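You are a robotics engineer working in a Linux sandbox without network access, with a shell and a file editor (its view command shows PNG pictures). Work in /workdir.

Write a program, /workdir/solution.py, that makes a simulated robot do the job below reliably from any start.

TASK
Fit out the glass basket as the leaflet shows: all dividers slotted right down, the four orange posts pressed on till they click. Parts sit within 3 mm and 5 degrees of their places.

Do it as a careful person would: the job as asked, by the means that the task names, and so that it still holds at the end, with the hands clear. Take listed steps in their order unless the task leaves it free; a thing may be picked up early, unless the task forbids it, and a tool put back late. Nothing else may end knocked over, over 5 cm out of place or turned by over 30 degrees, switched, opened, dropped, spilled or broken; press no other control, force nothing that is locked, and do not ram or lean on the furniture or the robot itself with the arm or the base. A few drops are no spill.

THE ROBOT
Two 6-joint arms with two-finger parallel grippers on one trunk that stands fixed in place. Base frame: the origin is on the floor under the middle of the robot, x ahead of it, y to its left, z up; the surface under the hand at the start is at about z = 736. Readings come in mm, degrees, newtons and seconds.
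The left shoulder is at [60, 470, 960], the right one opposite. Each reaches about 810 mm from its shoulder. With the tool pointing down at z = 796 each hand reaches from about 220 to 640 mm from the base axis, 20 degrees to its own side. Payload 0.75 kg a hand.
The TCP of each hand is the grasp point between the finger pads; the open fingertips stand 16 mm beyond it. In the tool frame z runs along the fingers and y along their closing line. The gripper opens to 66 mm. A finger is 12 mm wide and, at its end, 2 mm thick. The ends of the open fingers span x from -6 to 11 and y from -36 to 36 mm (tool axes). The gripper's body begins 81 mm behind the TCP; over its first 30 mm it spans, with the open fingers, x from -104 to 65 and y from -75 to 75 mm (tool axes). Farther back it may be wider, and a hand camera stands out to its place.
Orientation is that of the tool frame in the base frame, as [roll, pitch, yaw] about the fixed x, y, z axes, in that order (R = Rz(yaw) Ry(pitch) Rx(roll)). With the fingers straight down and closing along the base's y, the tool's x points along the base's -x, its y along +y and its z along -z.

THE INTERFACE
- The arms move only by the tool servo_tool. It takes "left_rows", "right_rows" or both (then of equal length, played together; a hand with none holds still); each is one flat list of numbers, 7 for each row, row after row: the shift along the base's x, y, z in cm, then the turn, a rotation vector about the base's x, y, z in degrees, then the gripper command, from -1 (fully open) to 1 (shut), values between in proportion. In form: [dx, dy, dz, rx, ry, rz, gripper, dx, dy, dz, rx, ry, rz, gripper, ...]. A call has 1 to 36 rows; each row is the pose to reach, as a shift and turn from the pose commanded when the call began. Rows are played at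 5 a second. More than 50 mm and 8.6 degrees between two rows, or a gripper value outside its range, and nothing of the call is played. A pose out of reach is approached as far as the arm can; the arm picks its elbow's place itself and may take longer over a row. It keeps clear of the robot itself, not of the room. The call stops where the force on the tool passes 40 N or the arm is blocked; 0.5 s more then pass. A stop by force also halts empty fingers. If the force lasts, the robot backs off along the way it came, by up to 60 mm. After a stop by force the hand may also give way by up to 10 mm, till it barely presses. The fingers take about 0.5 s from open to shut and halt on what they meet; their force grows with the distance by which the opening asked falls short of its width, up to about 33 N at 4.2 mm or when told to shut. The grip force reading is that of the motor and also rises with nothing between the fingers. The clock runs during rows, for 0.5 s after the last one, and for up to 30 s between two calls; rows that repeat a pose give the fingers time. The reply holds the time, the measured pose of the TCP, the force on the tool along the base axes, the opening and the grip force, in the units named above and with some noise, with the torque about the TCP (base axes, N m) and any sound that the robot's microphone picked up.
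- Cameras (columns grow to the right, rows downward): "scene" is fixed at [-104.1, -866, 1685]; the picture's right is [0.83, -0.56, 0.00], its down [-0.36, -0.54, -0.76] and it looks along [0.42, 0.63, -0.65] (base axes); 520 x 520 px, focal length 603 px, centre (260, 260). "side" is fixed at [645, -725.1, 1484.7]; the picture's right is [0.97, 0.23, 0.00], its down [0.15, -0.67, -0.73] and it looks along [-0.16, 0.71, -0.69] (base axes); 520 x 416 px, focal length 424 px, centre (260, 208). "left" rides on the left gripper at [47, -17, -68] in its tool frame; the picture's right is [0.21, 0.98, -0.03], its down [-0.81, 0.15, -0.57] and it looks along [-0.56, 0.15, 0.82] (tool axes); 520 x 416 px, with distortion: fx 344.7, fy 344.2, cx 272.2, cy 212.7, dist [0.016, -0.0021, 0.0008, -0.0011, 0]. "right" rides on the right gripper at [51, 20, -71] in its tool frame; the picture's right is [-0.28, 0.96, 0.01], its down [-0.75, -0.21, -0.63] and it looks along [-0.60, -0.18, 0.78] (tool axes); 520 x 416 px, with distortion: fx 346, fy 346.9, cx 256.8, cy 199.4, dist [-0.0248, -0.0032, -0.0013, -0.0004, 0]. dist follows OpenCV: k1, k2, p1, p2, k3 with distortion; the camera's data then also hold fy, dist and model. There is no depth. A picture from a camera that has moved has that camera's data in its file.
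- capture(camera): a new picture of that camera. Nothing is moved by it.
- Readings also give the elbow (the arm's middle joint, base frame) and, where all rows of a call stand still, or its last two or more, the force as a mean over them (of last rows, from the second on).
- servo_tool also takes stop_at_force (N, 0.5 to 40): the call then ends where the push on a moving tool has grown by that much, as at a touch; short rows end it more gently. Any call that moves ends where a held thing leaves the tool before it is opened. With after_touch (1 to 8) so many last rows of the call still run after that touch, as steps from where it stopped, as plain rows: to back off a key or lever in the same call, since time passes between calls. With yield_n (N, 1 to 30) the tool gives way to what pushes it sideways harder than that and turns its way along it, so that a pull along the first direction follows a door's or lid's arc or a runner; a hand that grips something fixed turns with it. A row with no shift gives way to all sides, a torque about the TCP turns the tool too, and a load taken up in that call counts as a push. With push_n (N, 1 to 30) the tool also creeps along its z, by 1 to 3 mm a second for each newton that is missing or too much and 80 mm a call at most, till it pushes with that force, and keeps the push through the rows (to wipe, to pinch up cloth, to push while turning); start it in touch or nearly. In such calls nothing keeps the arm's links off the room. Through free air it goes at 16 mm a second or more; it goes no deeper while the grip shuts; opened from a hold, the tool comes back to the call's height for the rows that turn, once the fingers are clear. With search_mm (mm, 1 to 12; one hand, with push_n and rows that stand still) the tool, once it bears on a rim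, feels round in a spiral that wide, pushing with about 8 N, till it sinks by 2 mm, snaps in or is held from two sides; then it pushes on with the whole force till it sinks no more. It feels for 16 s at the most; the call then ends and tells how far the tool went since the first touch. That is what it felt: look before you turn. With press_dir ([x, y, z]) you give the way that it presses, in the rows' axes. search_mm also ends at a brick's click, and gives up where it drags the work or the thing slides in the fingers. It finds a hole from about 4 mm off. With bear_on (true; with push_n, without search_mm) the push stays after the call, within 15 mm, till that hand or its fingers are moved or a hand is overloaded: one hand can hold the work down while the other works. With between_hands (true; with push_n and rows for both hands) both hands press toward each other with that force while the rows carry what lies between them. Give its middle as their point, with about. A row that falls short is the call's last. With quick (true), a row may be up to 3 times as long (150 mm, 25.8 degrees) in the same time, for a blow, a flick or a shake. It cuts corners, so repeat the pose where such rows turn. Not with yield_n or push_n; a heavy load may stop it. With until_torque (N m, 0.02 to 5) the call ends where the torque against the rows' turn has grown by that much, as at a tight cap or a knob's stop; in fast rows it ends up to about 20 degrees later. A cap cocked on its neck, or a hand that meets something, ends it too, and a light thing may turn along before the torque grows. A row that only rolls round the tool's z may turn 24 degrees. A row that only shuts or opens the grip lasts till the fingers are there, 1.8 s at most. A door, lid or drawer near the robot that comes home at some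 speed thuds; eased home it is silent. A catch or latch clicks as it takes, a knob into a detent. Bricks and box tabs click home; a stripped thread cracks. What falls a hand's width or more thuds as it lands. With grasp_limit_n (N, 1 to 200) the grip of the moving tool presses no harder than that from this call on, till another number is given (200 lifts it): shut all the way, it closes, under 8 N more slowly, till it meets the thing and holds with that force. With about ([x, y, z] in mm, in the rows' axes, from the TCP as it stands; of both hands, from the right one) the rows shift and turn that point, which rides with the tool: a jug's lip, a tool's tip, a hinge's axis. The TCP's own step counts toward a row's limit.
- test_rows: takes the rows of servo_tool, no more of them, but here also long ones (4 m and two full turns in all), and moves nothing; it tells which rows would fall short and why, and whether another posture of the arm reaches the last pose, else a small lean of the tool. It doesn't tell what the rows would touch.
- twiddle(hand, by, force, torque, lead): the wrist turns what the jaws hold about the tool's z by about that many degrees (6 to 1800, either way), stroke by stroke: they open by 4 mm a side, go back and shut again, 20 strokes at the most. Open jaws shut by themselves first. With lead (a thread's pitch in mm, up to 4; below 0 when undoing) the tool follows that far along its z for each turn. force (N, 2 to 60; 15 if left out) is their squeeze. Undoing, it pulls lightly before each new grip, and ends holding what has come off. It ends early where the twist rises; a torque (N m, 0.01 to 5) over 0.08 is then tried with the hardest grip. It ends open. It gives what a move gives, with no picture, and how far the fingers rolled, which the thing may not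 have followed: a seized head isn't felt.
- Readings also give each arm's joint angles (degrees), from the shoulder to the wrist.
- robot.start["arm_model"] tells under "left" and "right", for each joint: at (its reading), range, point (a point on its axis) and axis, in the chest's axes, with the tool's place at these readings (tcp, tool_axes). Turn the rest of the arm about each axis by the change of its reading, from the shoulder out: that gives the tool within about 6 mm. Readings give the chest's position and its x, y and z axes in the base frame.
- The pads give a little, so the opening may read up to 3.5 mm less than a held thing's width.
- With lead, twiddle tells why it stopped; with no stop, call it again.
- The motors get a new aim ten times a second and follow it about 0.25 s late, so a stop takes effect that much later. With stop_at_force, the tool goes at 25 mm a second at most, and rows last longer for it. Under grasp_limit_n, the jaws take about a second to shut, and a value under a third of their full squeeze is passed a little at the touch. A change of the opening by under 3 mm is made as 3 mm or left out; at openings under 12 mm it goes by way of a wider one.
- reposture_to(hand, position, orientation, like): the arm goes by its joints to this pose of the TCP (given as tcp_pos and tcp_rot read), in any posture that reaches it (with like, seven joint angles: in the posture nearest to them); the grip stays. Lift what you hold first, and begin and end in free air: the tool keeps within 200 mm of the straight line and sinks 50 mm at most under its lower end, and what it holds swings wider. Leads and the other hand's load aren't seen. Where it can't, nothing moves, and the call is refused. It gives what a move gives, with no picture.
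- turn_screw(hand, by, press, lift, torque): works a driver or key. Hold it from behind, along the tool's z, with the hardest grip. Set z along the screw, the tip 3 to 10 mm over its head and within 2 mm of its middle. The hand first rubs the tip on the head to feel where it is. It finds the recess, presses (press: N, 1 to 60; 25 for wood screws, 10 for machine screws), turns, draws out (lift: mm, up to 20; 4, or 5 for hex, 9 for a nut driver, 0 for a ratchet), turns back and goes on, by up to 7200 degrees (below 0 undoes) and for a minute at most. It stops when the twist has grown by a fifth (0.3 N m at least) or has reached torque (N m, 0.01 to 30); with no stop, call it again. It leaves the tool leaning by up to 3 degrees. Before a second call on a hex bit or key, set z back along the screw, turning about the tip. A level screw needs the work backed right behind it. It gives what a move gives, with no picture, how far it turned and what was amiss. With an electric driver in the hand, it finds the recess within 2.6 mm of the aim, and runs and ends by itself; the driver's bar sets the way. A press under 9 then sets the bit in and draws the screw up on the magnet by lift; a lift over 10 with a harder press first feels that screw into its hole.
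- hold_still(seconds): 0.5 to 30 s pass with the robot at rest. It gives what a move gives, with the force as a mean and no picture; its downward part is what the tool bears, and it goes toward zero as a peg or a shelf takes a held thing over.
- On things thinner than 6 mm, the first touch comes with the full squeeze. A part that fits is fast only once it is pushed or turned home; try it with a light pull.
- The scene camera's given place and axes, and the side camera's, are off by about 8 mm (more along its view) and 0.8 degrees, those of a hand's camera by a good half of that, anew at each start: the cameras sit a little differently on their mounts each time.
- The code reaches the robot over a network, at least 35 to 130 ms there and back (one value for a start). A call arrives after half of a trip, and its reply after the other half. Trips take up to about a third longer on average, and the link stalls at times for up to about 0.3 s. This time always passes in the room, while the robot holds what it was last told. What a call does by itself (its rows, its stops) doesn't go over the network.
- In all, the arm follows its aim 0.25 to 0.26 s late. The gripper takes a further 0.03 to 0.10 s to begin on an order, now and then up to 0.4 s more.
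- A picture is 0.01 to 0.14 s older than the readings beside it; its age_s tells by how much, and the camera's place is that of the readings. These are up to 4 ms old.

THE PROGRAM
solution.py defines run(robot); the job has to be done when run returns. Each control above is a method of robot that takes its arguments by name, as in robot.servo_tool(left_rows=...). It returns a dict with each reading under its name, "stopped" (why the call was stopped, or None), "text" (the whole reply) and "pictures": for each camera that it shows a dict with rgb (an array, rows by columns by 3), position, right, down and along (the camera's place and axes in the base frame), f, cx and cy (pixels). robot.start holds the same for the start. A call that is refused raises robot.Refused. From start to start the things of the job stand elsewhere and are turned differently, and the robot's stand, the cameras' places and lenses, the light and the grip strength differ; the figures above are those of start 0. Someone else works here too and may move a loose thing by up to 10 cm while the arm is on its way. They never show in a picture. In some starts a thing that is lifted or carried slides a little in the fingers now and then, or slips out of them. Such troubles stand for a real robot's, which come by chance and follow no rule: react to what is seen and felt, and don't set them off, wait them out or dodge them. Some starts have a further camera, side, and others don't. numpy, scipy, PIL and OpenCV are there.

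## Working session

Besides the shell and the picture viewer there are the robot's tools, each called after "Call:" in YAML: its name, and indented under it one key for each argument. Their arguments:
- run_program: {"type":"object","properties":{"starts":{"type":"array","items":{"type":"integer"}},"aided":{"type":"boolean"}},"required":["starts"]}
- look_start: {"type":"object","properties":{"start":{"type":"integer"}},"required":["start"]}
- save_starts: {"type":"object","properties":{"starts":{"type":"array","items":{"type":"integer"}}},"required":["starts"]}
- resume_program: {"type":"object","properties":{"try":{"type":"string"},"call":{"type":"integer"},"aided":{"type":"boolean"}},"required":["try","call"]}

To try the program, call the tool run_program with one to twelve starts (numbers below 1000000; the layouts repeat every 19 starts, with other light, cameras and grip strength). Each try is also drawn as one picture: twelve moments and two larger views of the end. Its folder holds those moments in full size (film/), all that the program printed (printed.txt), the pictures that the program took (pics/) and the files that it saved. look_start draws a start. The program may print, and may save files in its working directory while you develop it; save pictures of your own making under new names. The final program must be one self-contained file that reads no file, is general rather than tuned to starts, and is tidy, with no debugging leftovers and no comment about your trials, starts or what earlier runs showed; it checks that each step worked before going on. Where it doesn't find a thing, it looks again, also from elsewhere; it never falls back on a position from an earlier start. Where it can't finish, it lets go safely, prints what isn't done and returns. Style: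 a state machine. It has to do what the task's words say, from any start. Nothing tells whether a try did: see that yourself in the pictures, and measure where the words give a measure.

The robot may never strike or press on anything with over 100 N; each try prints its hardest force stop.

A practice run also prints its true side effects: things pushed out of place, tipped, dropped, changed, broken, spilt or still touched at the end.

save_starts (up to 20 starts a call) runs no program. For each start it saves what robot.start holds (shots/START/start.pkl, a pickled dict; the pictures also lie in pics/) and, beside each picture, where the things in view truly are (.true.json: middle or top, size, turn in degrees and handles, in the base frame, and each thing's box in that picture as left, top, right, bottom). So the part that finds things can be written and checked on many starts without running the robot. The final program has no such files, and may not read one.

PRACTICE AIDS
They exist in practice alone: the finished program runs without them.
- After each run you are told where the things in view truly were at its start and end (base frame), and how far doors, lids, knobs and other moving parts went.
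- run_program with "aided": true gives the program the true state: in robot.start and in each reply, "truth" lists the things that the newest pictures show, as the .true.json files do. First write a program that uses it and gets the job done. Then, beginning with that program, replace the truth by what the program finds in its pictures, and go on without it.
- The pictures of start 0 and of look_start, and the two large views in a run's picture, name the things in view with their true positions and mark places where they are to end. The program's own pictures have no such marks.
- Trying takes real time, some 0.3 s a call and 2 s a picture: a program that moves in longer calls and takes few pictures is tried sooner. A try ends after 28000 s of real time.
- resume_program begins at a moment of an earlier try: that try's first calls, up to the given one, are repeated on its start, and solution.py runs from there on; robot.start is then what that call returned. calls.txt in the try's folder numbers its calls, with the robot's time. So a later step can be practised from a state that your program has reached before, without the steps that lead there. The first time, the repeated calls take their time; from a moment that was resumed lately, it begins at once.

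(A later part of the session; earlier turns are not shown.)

View /workdir/v/a.png

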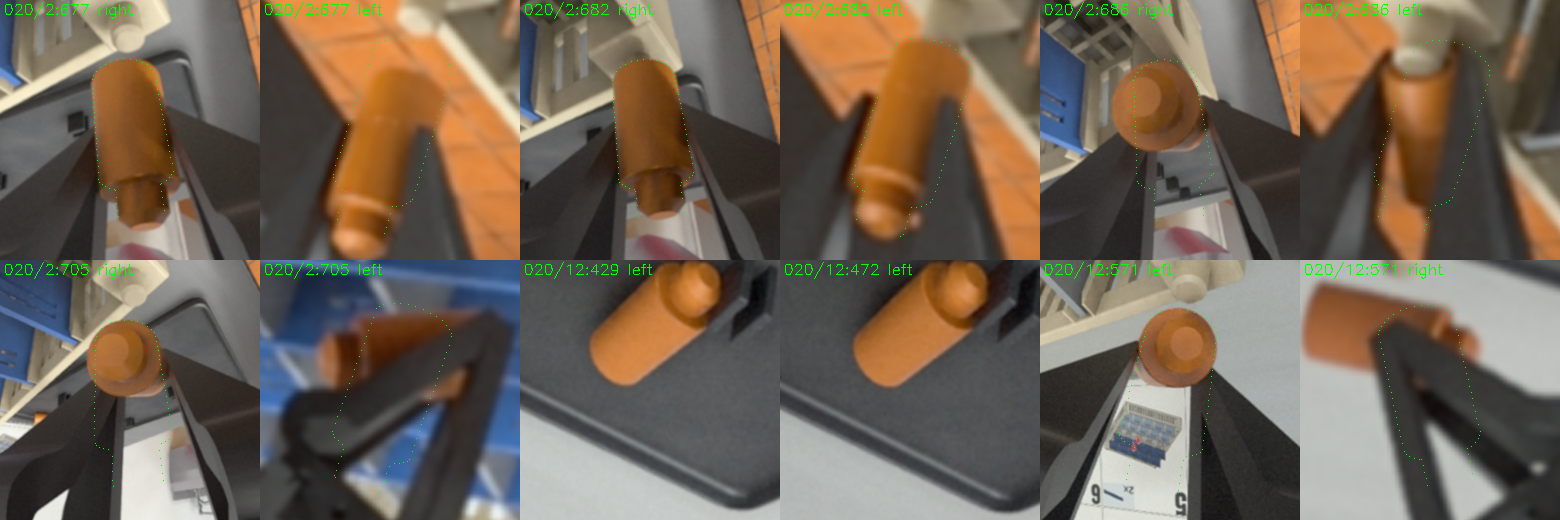

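```bash
cd /workdir && wc -l src/* && cat mk.sh && cat src/a_geometry.py src/b_picture.py
```

```text
  153 src/a_geometry.py
  231 src/b_picture.py
  187 src/c_basket.py
  462 src/d_parts.py
  278 src/e_arm.py
  680 src/f_job.py
 1991 total
cd /workdir; cat src/*.py $1 dev/rec.py > solution.py && python3 -m py_compile solution.py
import collections
import copy
import functools
import itertools
import re

import cv2
import numpy as np
from scipy.ndimage import gaussian_filter1d, maximum_filter
from scipy.optimize import least_squares
from scipy.spatial.transform import Rotation

# --------------------------------------------------------------------------
# Poses: 4 x 4 matrices in mm; angles in degrees
# --------------------------------------------------------------------------

X, Y, Z = np.eye(3)
NONE = np.zeros(3)
norm = np.linalg.norm
inverse = np.linalg.inv


def shift(offset):
    matrix = np.eye(4)
    matrix[:3, 3] = offset
    return matrix


def turn(axis, degrees):
    """A turn about a unit axis; an array of angles gives an array of poses."""
    angle = np.radians(np.asarray(degrees, float))[..., None, None]
    x, y, z = axis
    cross = np.array([[0, -z, y, 0], [z, 0, -x, 0], [-y, x, 0, 0], [0, 0, 0, 0]])
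    return np.eye(4) + np.sin(angle) * cross + (1 - np.cos(angle)) * (cross @ cross)


def nudged(pose, change):
    """The pose turned about its own origin by change[:3] and shifted by change[3:]."""
    result = shift(pose[:3, 3] + change[3:])
    result[:3, :3] = cv2.Rodrigues(np.radians(change[:3]))[0] @ pose[:3, :3]
    return result


def difference(pose, other):
    """The change that nudges other into pose."""
    rotation = pose[..., :3, :3] @ np.swapaxes(other[..., :3, :3], -1, -2)
    angles = Rotation.from_matrix(rotation).as_rotvec(degrees=True)
    return np.concatenate([angles, pose[..., :3, 3] - other[..., :3, 3]], -1)


def carried(pose, points):
    return np.asarray(points, float) @ pose[:3, :3].T + pose[:3, 3]


def heading(direction):
    return np.degrees(np.arctan2(direction[1], direction[0]))


def wrapped(degrees, period=360):
    return (degrees + period / 2) % period - period / 2


def levelled(pose):
    return shift(pose[:3, 3]) @ turn(Z, heading(pose[:3, 0]))


def raised(pose, height):
    return shift(height * Z) @ pose


def backed(tool, distance):
    """A hand's pose drawn back as steeply as can be without a shift along its closing line."""
    way = Z - tool[2, 1] * tool[:3, 1]
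    return shift(distance * way / norm(way)) @ tool


def hand_pose(point, yaw=0, lean=0):
    """Fingers down at point, closing across the heading yaw, tips leaning toward it."""
    return shift(point) @ turn(Z, yaw) @ turn(Y, 180 - lean)


def clearance(points, solids):
    """How far the points keep from all (pose, boxes); a box is two opposite corners."""
    gaps = [np.inf]
    for pose, boxes in solids:
        offsets = np.abs(carried(inverse(pose), points)[:, None] - boxes.mean(1))
        gaps.append((offsets - np.ptp(boxes, axis=1) / 2).max(2).min())
    return min(gaps)


def cheapest(options):
    """Of options that begin with their cost, the first that costs least."""
    return min(options, key=lambda option: option[0])


class Trouble(Exception):
    """A step did not work out."""


class Chain:
    """One arm's kinematics: waist, shoulder, elbow, forearm roll, wrist, tool roll."""

    def __init__(self, model, chest):
        points = np.array(model["point"])
        self.shoulder = points[1] + chest
        self.upper = norm(points[3] - points[1])
        self.fore = norm(points[5] - points[3])
        self.hand = norm(model["tcp"] - points[5])

    def links(self, joints):
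        """The frame after each joint, then the tool's."""
        q = np.moveaxis(joints, -1, 0)
        waist = shift(self.shoulder) @ turn(Z, q[0])
        upper = waist @ turn(Y, q[1])
        fore = upper @ shift(self.upper * Z) @ turn(Y, q[2])
        roll = fore @ shift(self.fore * Z) @ turn(Z, q[3])
        wrist = roll @ turn(Y, q[4])
        return waist, upper, fore, roll, wrist, wrist @ shift(self.hand * Z) @ turn(Z, q[5])

    def forward(self, joints):
        return self.links(joints)[-1]

    def jacobian(self, joints):
        """The tool's change, as in nudged, for a degree of each joint."""
        links = np.array(self.links(joints))
        axes = links[range(6), :3, [2, 1, 1, 2, 1, 2]]
        levers = links[-1, :3, 3] - links[:, :3, 3]
        return np.vstack([axes.T, np.radians(np.cross(axes, levers)).T])

    def wrist(self, tool):
        return tool[:3, 3] - self.hand * tool[:3, 2] - self.shoulder

    def backward(self, tool):
        """The joints for a pose; beyond reach, those of the stretched arm."""
        wrist = self.wrist(tool)
        cosine = (wrist @ wrist - self.upper ** 2 - self.fore ** 2) / (2 * self.upper * self.fore)
        bend = np.arccos(np.clip(cosine, -0.97, 0.98))
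        inner = np.arctan2(self.fore * np.sin(bend), self.upper + self.fore * np.cos(bend))
        rise = np.arctan2(norm(wrist[:2]), wrist[2]) - inner
        rest = (turn(Z, heading(wrist)) @ turn(Y, np.degrees(rise + bend))).T @ tool
        return np.degrees([np.arctan2(wrist[1], wrist[0]), rise, bend,
                           np.arctan2(rest[1, 2], rest[0, 2]),
                           np.arccos(np.clip(rest[2, 2], -1, 1)),
                           np.arctan2(rest[2, 1], -rest[2, 0])])

    def loads(self, joints):
        """Roughly the torque of the arm's own weight on each joint, in N m."""
        links = np.array(self.links(joints))
        axes = links[range(6), :3, [2, 1, 1, 2, 1, 2]]
        upper, fore, hand = np.cross(links[[1, 2, 5], :3, 2], -Z) * [[5.5], [3.2], [0.6]]
        return (axes * [NONE, upper + fore + hand, fore + hand, hand, hand, NONE]).sum(1)


# --------------------------------------------------------------------------
# Pictures, and fitting a thing's edges to them
# --------------------------------------------------------------------------
# An edge sample is four vectors in the thing's frame: its point, the edge's
# direction, the way to its brighter side (or NONE) and the side from which it
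# shows (or NONE).

FREE, ON_TABLE = (10, 10, 10, 20, 20, 20), (1e-3, 1e-3, 10, 20, 20, 1e-3)


def hidden(points, eye, boxes):
    """Which points have one of the boxes between them and the eye."""
    rays = eye - points
    rays[np.abs(rays) < 1e-6] = 1e-6
    first, second = ((boxes[None, :, k] - points[:, None]) / rays[:, None] for k in (0, 1))
    enter, leave = np.minimum(first, second).max(2), np.maximum(first, second).min(2)
    return ((enter < leave) & (leave > 0) & (enter < 1)).any(1)


def unsigned(edges):
    return edges * [[1], [1], [0], [1]]


def sampled(image, pixels):
    return cv2.remap(image, pixels.astype(np.float32), None, cv2.INTER_LINEAR,
                     borderMode=cv2.BORDER_REPLICATE)


def blurred(image, sigma):
    return cv2.GaussianBlur(image, (0, 0), sigma)


class Picture:
    """An undistorted picture with its camera's pose and what stands in its way."""

    def __init__(self, data, balance=1):
        self.focal = np.array([data["f"], data.get("fy", data["f"])])
        self.centre = np.array([data["cx"], data["cy"]]) - 0.5
        self.lens = np.eye(3)
        self.lens[:2] = np.c_[np.diag(self.focal), self.centre]
        rgb = (np.asarray(data["rgb"], float) * balance).astype(np.float32)
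        self.size = np.array(rgb.shape[1::-1])
        maps = cv2.initUndistortRectifyMap(self.lens, np.array(data.get("dist", np.zeros(5))),
                                           None, self.lens, rgb.shape[1::-1], cv2.CV_32FC1)
        rgb = cv2.remap(rgb, *maps, cv2.INTER_CUBIC, borderMode=cv2.BORDER_REPLICATE)
        self.rgb = np.maximum(blurred(rgb, 0.6), 0)
        self.gray = self.rgb.mean(2)
        self.pose = shift(data["position"])
        axes = np.transpose([data["right"], data["down"], data["along"]])
        self.pose[:3, :3] = Rotation.from_matrix(axes).as_matrix()
        self.blockers = []

    @property
    def eye(self):
        return self.pose[:3, 3]

    def orange(self):
        """The same picture, the brighter the more orange it is: about 50 to 80 on a post."""
        red, _, blue = np.moveaxis(self.rgb, 2, 0)
        tinted = copy.copy(self)
        tinted.gray = np.maximum(100 * (red - blue) / (red + blue + 20), 0)
        tinted.rgb = np.dstack([np.minimum(tinted.gray, 55)] * 3)
        return tinted

    def behind(self, solids):
        """The same picture, with these (pose, boxes) in its way as well."""
        other = copy.copy(self)
        other.blockers = self.blockers + solids
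        vars(other).pop("orange", None)
        return other

    def colours(self, points):
        return sampled(self.rgb, self.project(points)[None])[0]

    def ray(self, pixels):
        """The way from the eye through each pixel, to a depth of 1."""
        return (pixels - self.centre) / self.focal @ self.pose[:3, :2].T + self.pose[:3, 2]

    def project(self, points):
        local = (points - self.eye) @ self.pose[:3, :3]
        return local[..., :2] / np.maximum(local[..., 2:], 1e-3) * self.focal + self.centre

    def shows(self, points, solids=()):
        """Which points lie in the picture and behind none of the (pose, boxes) given."""
        pixels = self.project(points)
        seen = ((pixels > 7) & (pixels < self.size - 8)).all(1)
        for pose, boxes in [*self.blockers, *solids]:
            back = inverse(pose)
            seen[seen] = ~hidden(carried(back, points[seen]), carried(back, self.eye), boxes)
        return seen

    def plan(self, plane, half, step):
        """The picture laid onto a pose's x-y plane, a mask of what it covers, and the axis."""
        axis = np.arange(-half, half + step / 2, step)
        local = inverse(self.pose) @ plane @ shift([-half, -half, 0])
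        warp = self.lens @ (local[:3, [0, 1, 3]] * [step, step, 1])
        detail = step * self.focal[0] / abs(self.eye[2] - plane[2, 3])
        image = cv2.warpPerspective(blurred(self.rgb, 0.25 * detail), warp, (len(axis),) * 2,
                                    flags=cv2.WARP_INVERSE_MAP | cv2.INTER_LINEAR,
                                    borderMode=cv2.BORDER_REPLICATE)
        coarse = np.linspace(-half, half, 100)
        points = np.stack(np.meshgrid(coarse, coarse, [0]), -1).reshape(-1, 3)
        seen = self.shows(carried(plane, points)).reshape(100, 100).astype(np.float32)
        return image, cv2.resize(seen, image.shape[:2]) > 0.9, axis

    def matches(self, plane, edges, reach, angles, step):
        """How well edges that lie in a plane fit, for each turn and each shift within it."""
        margin = int(norm(edges[:, 0, :2], axis=1).max() / step) + 2
        count = 2 * int(reach / step) + 1
        image, seen, _ = self.plan(plane, (count // 2 + margin) * step, step)
        image = np.log(image + 25)
        slopes = [cv2.Sobel(image, -1, 1 - k, k, scale=4) for k in (0, 1)]

        @functools.cache
        def evidence(bearing, signed):
            cosine, sine = turn(Z, bearing)[:2, 0].tolist()
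            across = cosine * slopes[0] + sine * slopes[1]
            along = np.abs(cosine * slopes[1] - sine * slopes[0])
            clear = ((across if signed else np.abs(across)) - along).mean(2)
            return (np.tanh(np.maximum(clear, 0)) - 0.35) * seen

        scores = np.zeros((len(angles), count, count), np.float32)
        for score, angle in zip(scores, angles):
            for point, direction, bright, _ in edges @ turn(Z, angle)[:3, :3].T:
                bearing = heading(bright) if bright.any() else heading(direction) + 90
                column, row = np.rint(point[:2] / step).astype(int) + margin
                score += evidence(round(bearing / 12) * 12, bright.any())[
                    row:row + count, column:column + count]
        return scores / len(edges)

    def laid(self, pose, edges):
        """Each sample's pixel, direction and normal, and the sign of its brighter side."""
        pixels, ahead, bright = (self.project(carried(pose, edges[:, 0] + offset))
                                 for offset in (0, edges[:, 1], edges[:, 2]))
        along = (ahead - pixels) / (norm(ahead - pixels, axis=1, keepdims=True) + 1e-9)
        normal = along[:, ::-1] * [1, -1]
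        return pixels, along, normal, np.sign(((bright - pixels) * normal).sum(1))[:, None]

    def steps(self, pose, edges, width):
        """How much brighter it is width mm to each sample's bright side than to the other."""
        if not len(edges):
            return np.zeros(0)
        pixels, _, normal, sign = self.laid(pose, edges)
        reach = sign * normal * (1 + width * self.focal[0] / norm(self.eye - pose[:3, 3]))
        return np.subtract(*sampled(self.gray, np.array([pixels + reach, pixels - reach])))

    def find_edges(self, pose, edges, span):
        """Each sample's normal, the place of the edge found along it, and a weight."""
        pixels, along, normal, sign = self.laid(pose, edges)
        steps = np.arange(-span - 1, span + 1.01, 0.5)
        across = pixels[:, None] + steps[:, None] * normal[:, None]
        profile = sum(sampled(self.rgb, across + k * along[:, None]) for k in (-1, 0, 1)) / 3
        slope = profile[:, 2:] - profile[:, :-2]
        slope = np.where(sign == 0, np.sqrt((slope ** 2).mean(2)), slope.mean(2) * sign)
        before, here, after, steps = slope[:, :-2], slope[:, 1:-1], slope[:, 2:], steps[2:-2]
        peaks = np.where((here >= before) & (here > after), np.maximum(here, 0), 0)
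        best = np.arange(len(edges)), (peaks * np.exp(-0.5 * (steps / span) ** 2)).argmax(1)
        curve = np.minimum(before[best] - 2 * here[best] + after[best], -1e-6)
        offset = steps[best[1]] + np.clip(0.25 * (before[best] - after[best]) / curve, -0.3, 0.3)
        return normal, (pixels * normal).sum(1) + offset, np.clip((peaks[best] - 2) / 4, 0, 1)

    def misses(self, pose, edges, normal, found):
        """How far the samples lie from the edges found, and how nudging the pose moves them."""
        points = carried(pose, edges[:, 0])
        local = (points - self.eye) @ self.pose[:3, :3]
        scaled = normal * self.focal / local[:, 2:]
        rate = np.c_[scaled, -(scaled * local[:, :2]).sum(1) / local[:, 2]] @ self.pose[:3, :3].T
        return (found - (self.project(points) * normal).sum(1),
                np.c_[np.radians(np.cross(points - pose[:3, 3], rate)), rate])

    def agreement(self, pose, edges, slack=1):
        """From 0 to 1 for each sample: whether the picture has an edge there."""
        if not len(edges):
            return np.zeros(0)
        normal, found, weight = self.find_edges(pose, edges, 2 * slack)
        return weight * np.exp(-0.8 * (self.misses(pose, edges, normal, found)[0] / slack) ** 2)


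def fitted(pose, views, spans, spread=FREE, expected=None):
    """The pose that best lays the edges onto each (picture, edges) of views.

    spans: how far edges are sought, in pixels, round by round.  spread: how far
    the pose may lie from the expected one, about and along its own axes.
    """
    expected = pose if expected is None else expected
    prior = np.kron(np.eye(2), expected[:3, :3].T) / np.array(spread)[:, None]
    prior = prior.T @ prior
    views = [(picture, edges) for picture, edges in views if len(edges)]
    for span in spans:
        finds = [picture.find_edges(pose, edges, span) for picture, edges in views]
        for _ in range(3):
            matrix, pull = prior.copy(), prior @ difference(expected, pose)
            for (picture, edges), (normal, found, weight) in zip(views, finds):
                miss, rate = picture.misses(pose, edges, normal, found)
                weight = weight / (1 + (3 * miss / span) ** 2)
                matrix += rate.T @ (rate * weight[:, None])
                pull += rate.T @ (miss * weight)
            pose = nudged(pose, np.linalg.solve(matrix, pull))
    return pose


def agreement(pose, views, slack=1):
    """The share of all the views' samples that lie on an edge."""
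    scores = np.concatenate([picture.agreement(pose, edges, slack) for picture, edges in views])
    return scores.sum() / (len(scores) + 3)


def best_matches(scores, plane, angles, step):
    """The poses at which the scores of Picture.matches peak, the best first."""
    peaks = np.argwhere((scores == maximum_filter(scores, 7)) & (scores > 0.12 * scores.max()))
    for index in sorted(map(tuple, peaks), key=scores.__getitem__, reverse=True):
        y, x = (np.array(index[1:]) - scores.shape[1] // 2) * step
        yield plane @ shift([x, y, 0]) @ turn(Z, angles[index[0]])


def strokes(pictures):
    """The straight edges on whose two ends two of the pictures agree, as pairs of points."""
    sights = []
    for picture in pictures:
        lines = cv2.createLineSegmentDetector().detect(np.uint8(14 * np.sqrt(picture.gray)))[0]
        lines = np.reshape([] if lines is None else lines, (-1, 2, 2))
        sights.append((picture.eye, picture.ray(lines[norm(np.ptp(lines, axis=1), axis=1) > 18])))
    for (eye, rays), (other_eye, other_rays) in itertools.combinations(sights, 2):
        normals = np.cross(rays[:, None], other_rays)
        sizes = norm(normals, axis=3) + 1e-9
        depths = (np.cross(other_eye - eye, other_rays) * normals).sum(3) / sizes ** 2
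        meeting = (np.abs(normals @ (other_eye - eye)) < 3 * sizes).all(2)
        yield from (eye + depths[..., None] * rays[:, None])[meeting]
```

```bash
cd /workdir && cat src/c_basket.py
```

```text
# --------------------------------------------------------------------------
# The basket.  The kit's measures are for scale 1; the scale is measured.
# --------------------------------------------------------------------------

PITCH, BAR, FLOOR = 17.0, 4.3, 7.5
INNER, OUTER, RIM = 170.8, 177.3, 69.9
BLOCK, BLOCK_TOP = 149.4, 70.5
SLOTS = np.array([-102.0, -34.0, 34.0, 102.0])
PEG, PEG_TOP = 163.4, 86.3
BEIGE = np.array([1.11, 1.04, 0.85])        # each camera is balanced to show the rim like this


def four_ways(vectors):
    return np.concatenate([np.array(vectors, float) @ turn(Z, 90 * k)[:3, :3].T
                           for k in range(4)])


def scaled_edges(edges, scale):
    return np.array(edges, float) * np.array([scale, 1, 1, 1])[:, None]


def facing(edges, eye):
    return edges[((eye - edges[:, 0]) * edges[:, 3]).sum(1) >= 0]


class Basket:
    """Finds the basket's pose (origin under its middle) in a picture."""

    GRID = four_ways([[[PITCH * i + BAR / 2, PITCH * j, FLOOR], Y, -X, NONE]
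                      for i in range(-9, 10) for j in np.arange(-8.5, 9)])
    RIMS = four_ways(
        [edge for y in np.arange(-144.0, 145, 4) for edge in (
            [[INNER, y, RIM], Y, X, NONE],
            [[OUTER, y, RIM + 0.7], Y, NONE, -X],
            [[OUTER, y, RIM], Y, -X, X])]
        + [[[BLOCK, side * y, BLOCK_TOP], Y, X, NONE]
           for y in range(153, 170, 4) for side in (1, -1)])
    BOXES = four_ways([[[INNER + 0.8, -176, 0], [OUTER - 1.5, 176, RIM - 0.6]],
                       [[BLOCK + 0.6, BLOCK + 0.6, 0], [176, 176, RIM - 0.6]],
                       [[PEG - 7, PEG - 7, 0], [PEG + 7, PEG + 7, PEG_TOP]]]
                      + [[[INNER - 9, y - 7, 0], [INNER, y + 7, RIM - 0.6]] for y in SLOTS])

    def __init__(self, scale):
        self.scale = scale
        self.grid, self.rims = scaled_edges(self.GRID, scale), scaled_edges(self.RIMS, scale)
        self.boxes = self.BOXES * scale
        self.bulk = np.array([[[-184, -184, 0], [184, 184, RIM + 2]]]) * scale
        self.contents = []

    def solids(self, pose):
        return [(pose, self.boxes), *((pose @ seat, boxes) for seat, boxes in self.contents)]

    def in_view(self, picture, pose):
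        """The samples of the floor's grid and of the rims that the picture should show."""
        eye = carried(inverse(pose), picture.eye)
        steep = norm(self.grid[:, 0, :2] - eye[:2], axis=1) < 1.7 * eye[2]
        return [edges[picture.shows(carried(pose, edges[:, 0]), self.solids(pose))]
                for edges in (self.grid[steep], facing(self.rims, eye))]

    def refined(self, picture, pose, spans=(3, 2, 1.5, 1.5)):
        return fitted(pose, [(picture, np.concatenate(self.in_view(picture, pose)))], spans)

    def rim_tints(self, picture, pose, rims):
        """The colours on the rim beside its samples, each scaled to a mean of 1."""
        if not len(rims):
            return np.zeros((0, 3))
        points = rims[:, 0].copy()
        points[:, :2] *= (INNER + OUTER) / 2 * self.scale / np.abs(points[:, :2]).max(1)[:, None]
        colours = picture.colours(carried(pose, points)) + 1
        return colours / colours.mean(1, keepdims=True)

    def is_at(self, pictures, pose, expected):
        """Whether the grid and beige rims are where the pose has them.

        A pose that is not the expected one needs rims of both directions in view.
        """
        groups = []
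        for picture in pictures:
            grid, rims = self.in_view(picture, pose)
            beige = norm(self.rim_tints(picture, pose, rims) - BEIGE, axis=1) < 0.11
            scores = picture.agreement(pose, rims) * beige
            lengthwise = np.abs(rims[:, 1, 0]) > 0.5
            groups.append([picture.agreement(pose, grid), scores[lengthwise], scores[~lengthwise]])
        grid, *rims = (np.concatenate(group) for group in zip(*groups))
        share, margin = (0.27, -8) if expected else (0.45, 5)
        if not expected or any(r.sum() < 0.5 * len(r) - 4 for r in rims) or grid.sum() < 0.5 * len(grid) - 20: note('is_at', expected, [(len(g), round(float(g.mean()), 2)) for g in (grid, *rims) if len(g)])
        return (grid.sum() > share * len(grid) - 20 and (np.concatenate(rims) - 0.45).sum() > 5
                and all(scores.sum() > share * len(scores) + margin for scores in rims))

    def spotted(self, picture, plane):
        """A rough pose: where the plane shows most of a square grid of the floor's pitch."""
        step = 3.0
        image, seen, axis = picture.plan(plane @ shift(FLOOR * Z), 480, step)
        gray = np.log(image.mean(2) + 20)
        detail = np.clip(gray - blurred(gray, 3), -0.3, 0.3) * seen
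        x, y = np.meshgrid(axis, axis)
        finds = []
        for yaw in np.arange(-45, 45, 7.5):
            strengths = []
            for dx, dy, _ in turn(Z, yaw)[:3, :2].T:
                wave = detail * np.exp(2j * np.pi * (x * dx + y * dy) / (PITCH * self.scale))
                strengths.append(norm(blurred(np.dstack([wave.real, wave.imag]), 5), axis=2))
            strength = np.minimum(*strengths) ** 2
            total = cv2.blur(strength, (110, 110), borderType=cv2.BORDER_CONSTANT)
            row, column = np.unravel_index(total.argmax(), total.shape)
            weight = strength * (np.hypot(x - axis[column], y - axis[row]) < 230) + 1e-12
            middle = [np.average(x, weights=weight), np.average(y, weights=weight), 0]
            finds.append((total.max(), yaw, middle))
        _, yaw, middle = max(finds)
        return plane @ shift(middle) @ turn(Z, yaw)

    def squared(self, picture, pose):
        """The pose turned about the camera till its axes run along the picture's edges."""
        gray = blurred(picture.gray, 0.6)
        slopes = np.dstack([cv2.Scharr(gray, -1, 1, 0), cv2.Scharr(gray, -1, 0, 1)])
        grid = carried(pose, self.grid[:, 0])
        pixels = picture.project(grid[picture.shows(grid)]).astype(int)
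        near = np.zeros(gray.shape, np.uint8)
        near[pixels[:, 1], pixels[:, 0]] = 1
        outlines = cv2.Canny(np.clip(gray, 0, 255).astype(np.uint8), 20, 50)
        rows, columns = np.nonzero(outlines & cv2.dilate(near, np.ones((41, 41))))
        slopes = slopes[rows, columns]
        lines = np.c_[slopes, -(slopes * np.c_[columns, rows]).sum(1)] @ picture.lens
        lines /= norm(lines, axis=1, keepdims=True) + 1e-9
        camera = inverse(pose) @ picture.pose
        for width in np.repeat([0.15, 0.1, 0.05, 0.03], [3, 5, 8, 8]):
            planes = lines @ camera[:3, :3].T
            axes = np.eye(3)[np.abs(planes).argmin(1)]
            miss, rate = (planes * axes).sum(1), np.cross(planes, axes)
            weight = norm(slopes, axis=1) * np.exp(-0.5 * (miss / width) ** 2)
            change = np.linalg.solve(rate.T @ (rate * weight[:, None]) + np.eye(3),
                                     rate.T @ (weight * miss))
            camera = nudged(camera, np.r_[-np.degrees(change), NONE])
        return picture.pose @ inverse(camera)

    def on_grid(self, picture, pose):
        """The pose shifted till its grid has the pitch and phase that the picture shows."""
        pitch = PITCH * self.scale
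        floor = pose @ shift(FLOOR * self.scale * Z)
        image, seen, axis = picture.plan(floor, 140, 1.0)
        eye = carried(inverse(floor), picture.eye)
        seen &= np.hypot(axis - eye[0], axis[:, None] - eye[1]) < 1.5 * eye[2]
        gray = image.mean(2)
        detail = (gray - cv2.blur(gray, (17, 17))) * seen
        pitches = pitch * np.linspace(0.85, 1.15, 300)
        waves = np.exp(2j * np.pi * axis / pitches[:, None]) @ np.c_[detail.sum(0), detail.sum(1)]
        best = np.abs(waves).prod(1).argmax()
        origin = np.r_[np.angle(waves[best]) / (2 * np.pi) * pitches[best], 0]
        return pose @ shift(eye - (eye - origin) * pitch / pitches[best])

    def sought(self, picture, pose):
        """The empty basket's pose, from a guess that may be tilted and far off; or None."""
        pose = self.on_grid(picture, self.squared(picture, pose))
        pose = fitted(pose, [(picture, self.in_view(picture, pose)[0])], (3, 2, 1.5))

        def merit(option):
            grid, rims = self.in_view(picture, option)
            return ((picture.agreement(option, grid[::3]) - 0.6).sum()
                    + (picture.agreement(option, rims[::2]) - 0.35).sum())

        for axis, cells in ((X, 8), (Y, 8), (X, 3), (Y, 3)):
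            steps = PITCH * self.scale * np.arange(-cells, cells + 1)
            pose = max((pose @ shift(step * axis) for step in steps), key=merit)
        pose = self.refined(picture, pose)
        scores = [agreement(pose, [(picture, edges)]) for edges in self.in_view(picture, pose)]
        return pose if min(scores) > 0.7 else None

    def followed(self, pictures, pose):
        """The pose after it may have slid on the table; None if the pictures do not tell."""
        def guesses():
            yield pose
            plane, angles = pose @ shift(RIM * self.scale * Z), np.arange(-30, 30, 0.75)
            scores = sum(picture.matches(plane, self.rims[self.rims[:, 2].any(1)][::3], 130,
                                         angles, 2) for picture in pictures)
            for match in itertools.islice(best_matches(scores, plane, angles, 2), 6):
                yield match @ inverse(plane) @ pose

        for guess in guesses():
            for spans in ((5, 3), (2, 1.5)):
                views = [(p, np.concatenate(self.in_view(p, guess))) for p in pictures]
                guess = fitted(guess, views, spans, ON_TABLE)
            loose = fitted(guess, views, (2, 1.5), (0.2, 0.2, 0.2, 1, 1, 1))
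            if self.is_at(pictures, loose, norm(difference(guess, pose) * [3, 3, 3, 1, 1, 1]) < 7):
                return guess
        return None
```

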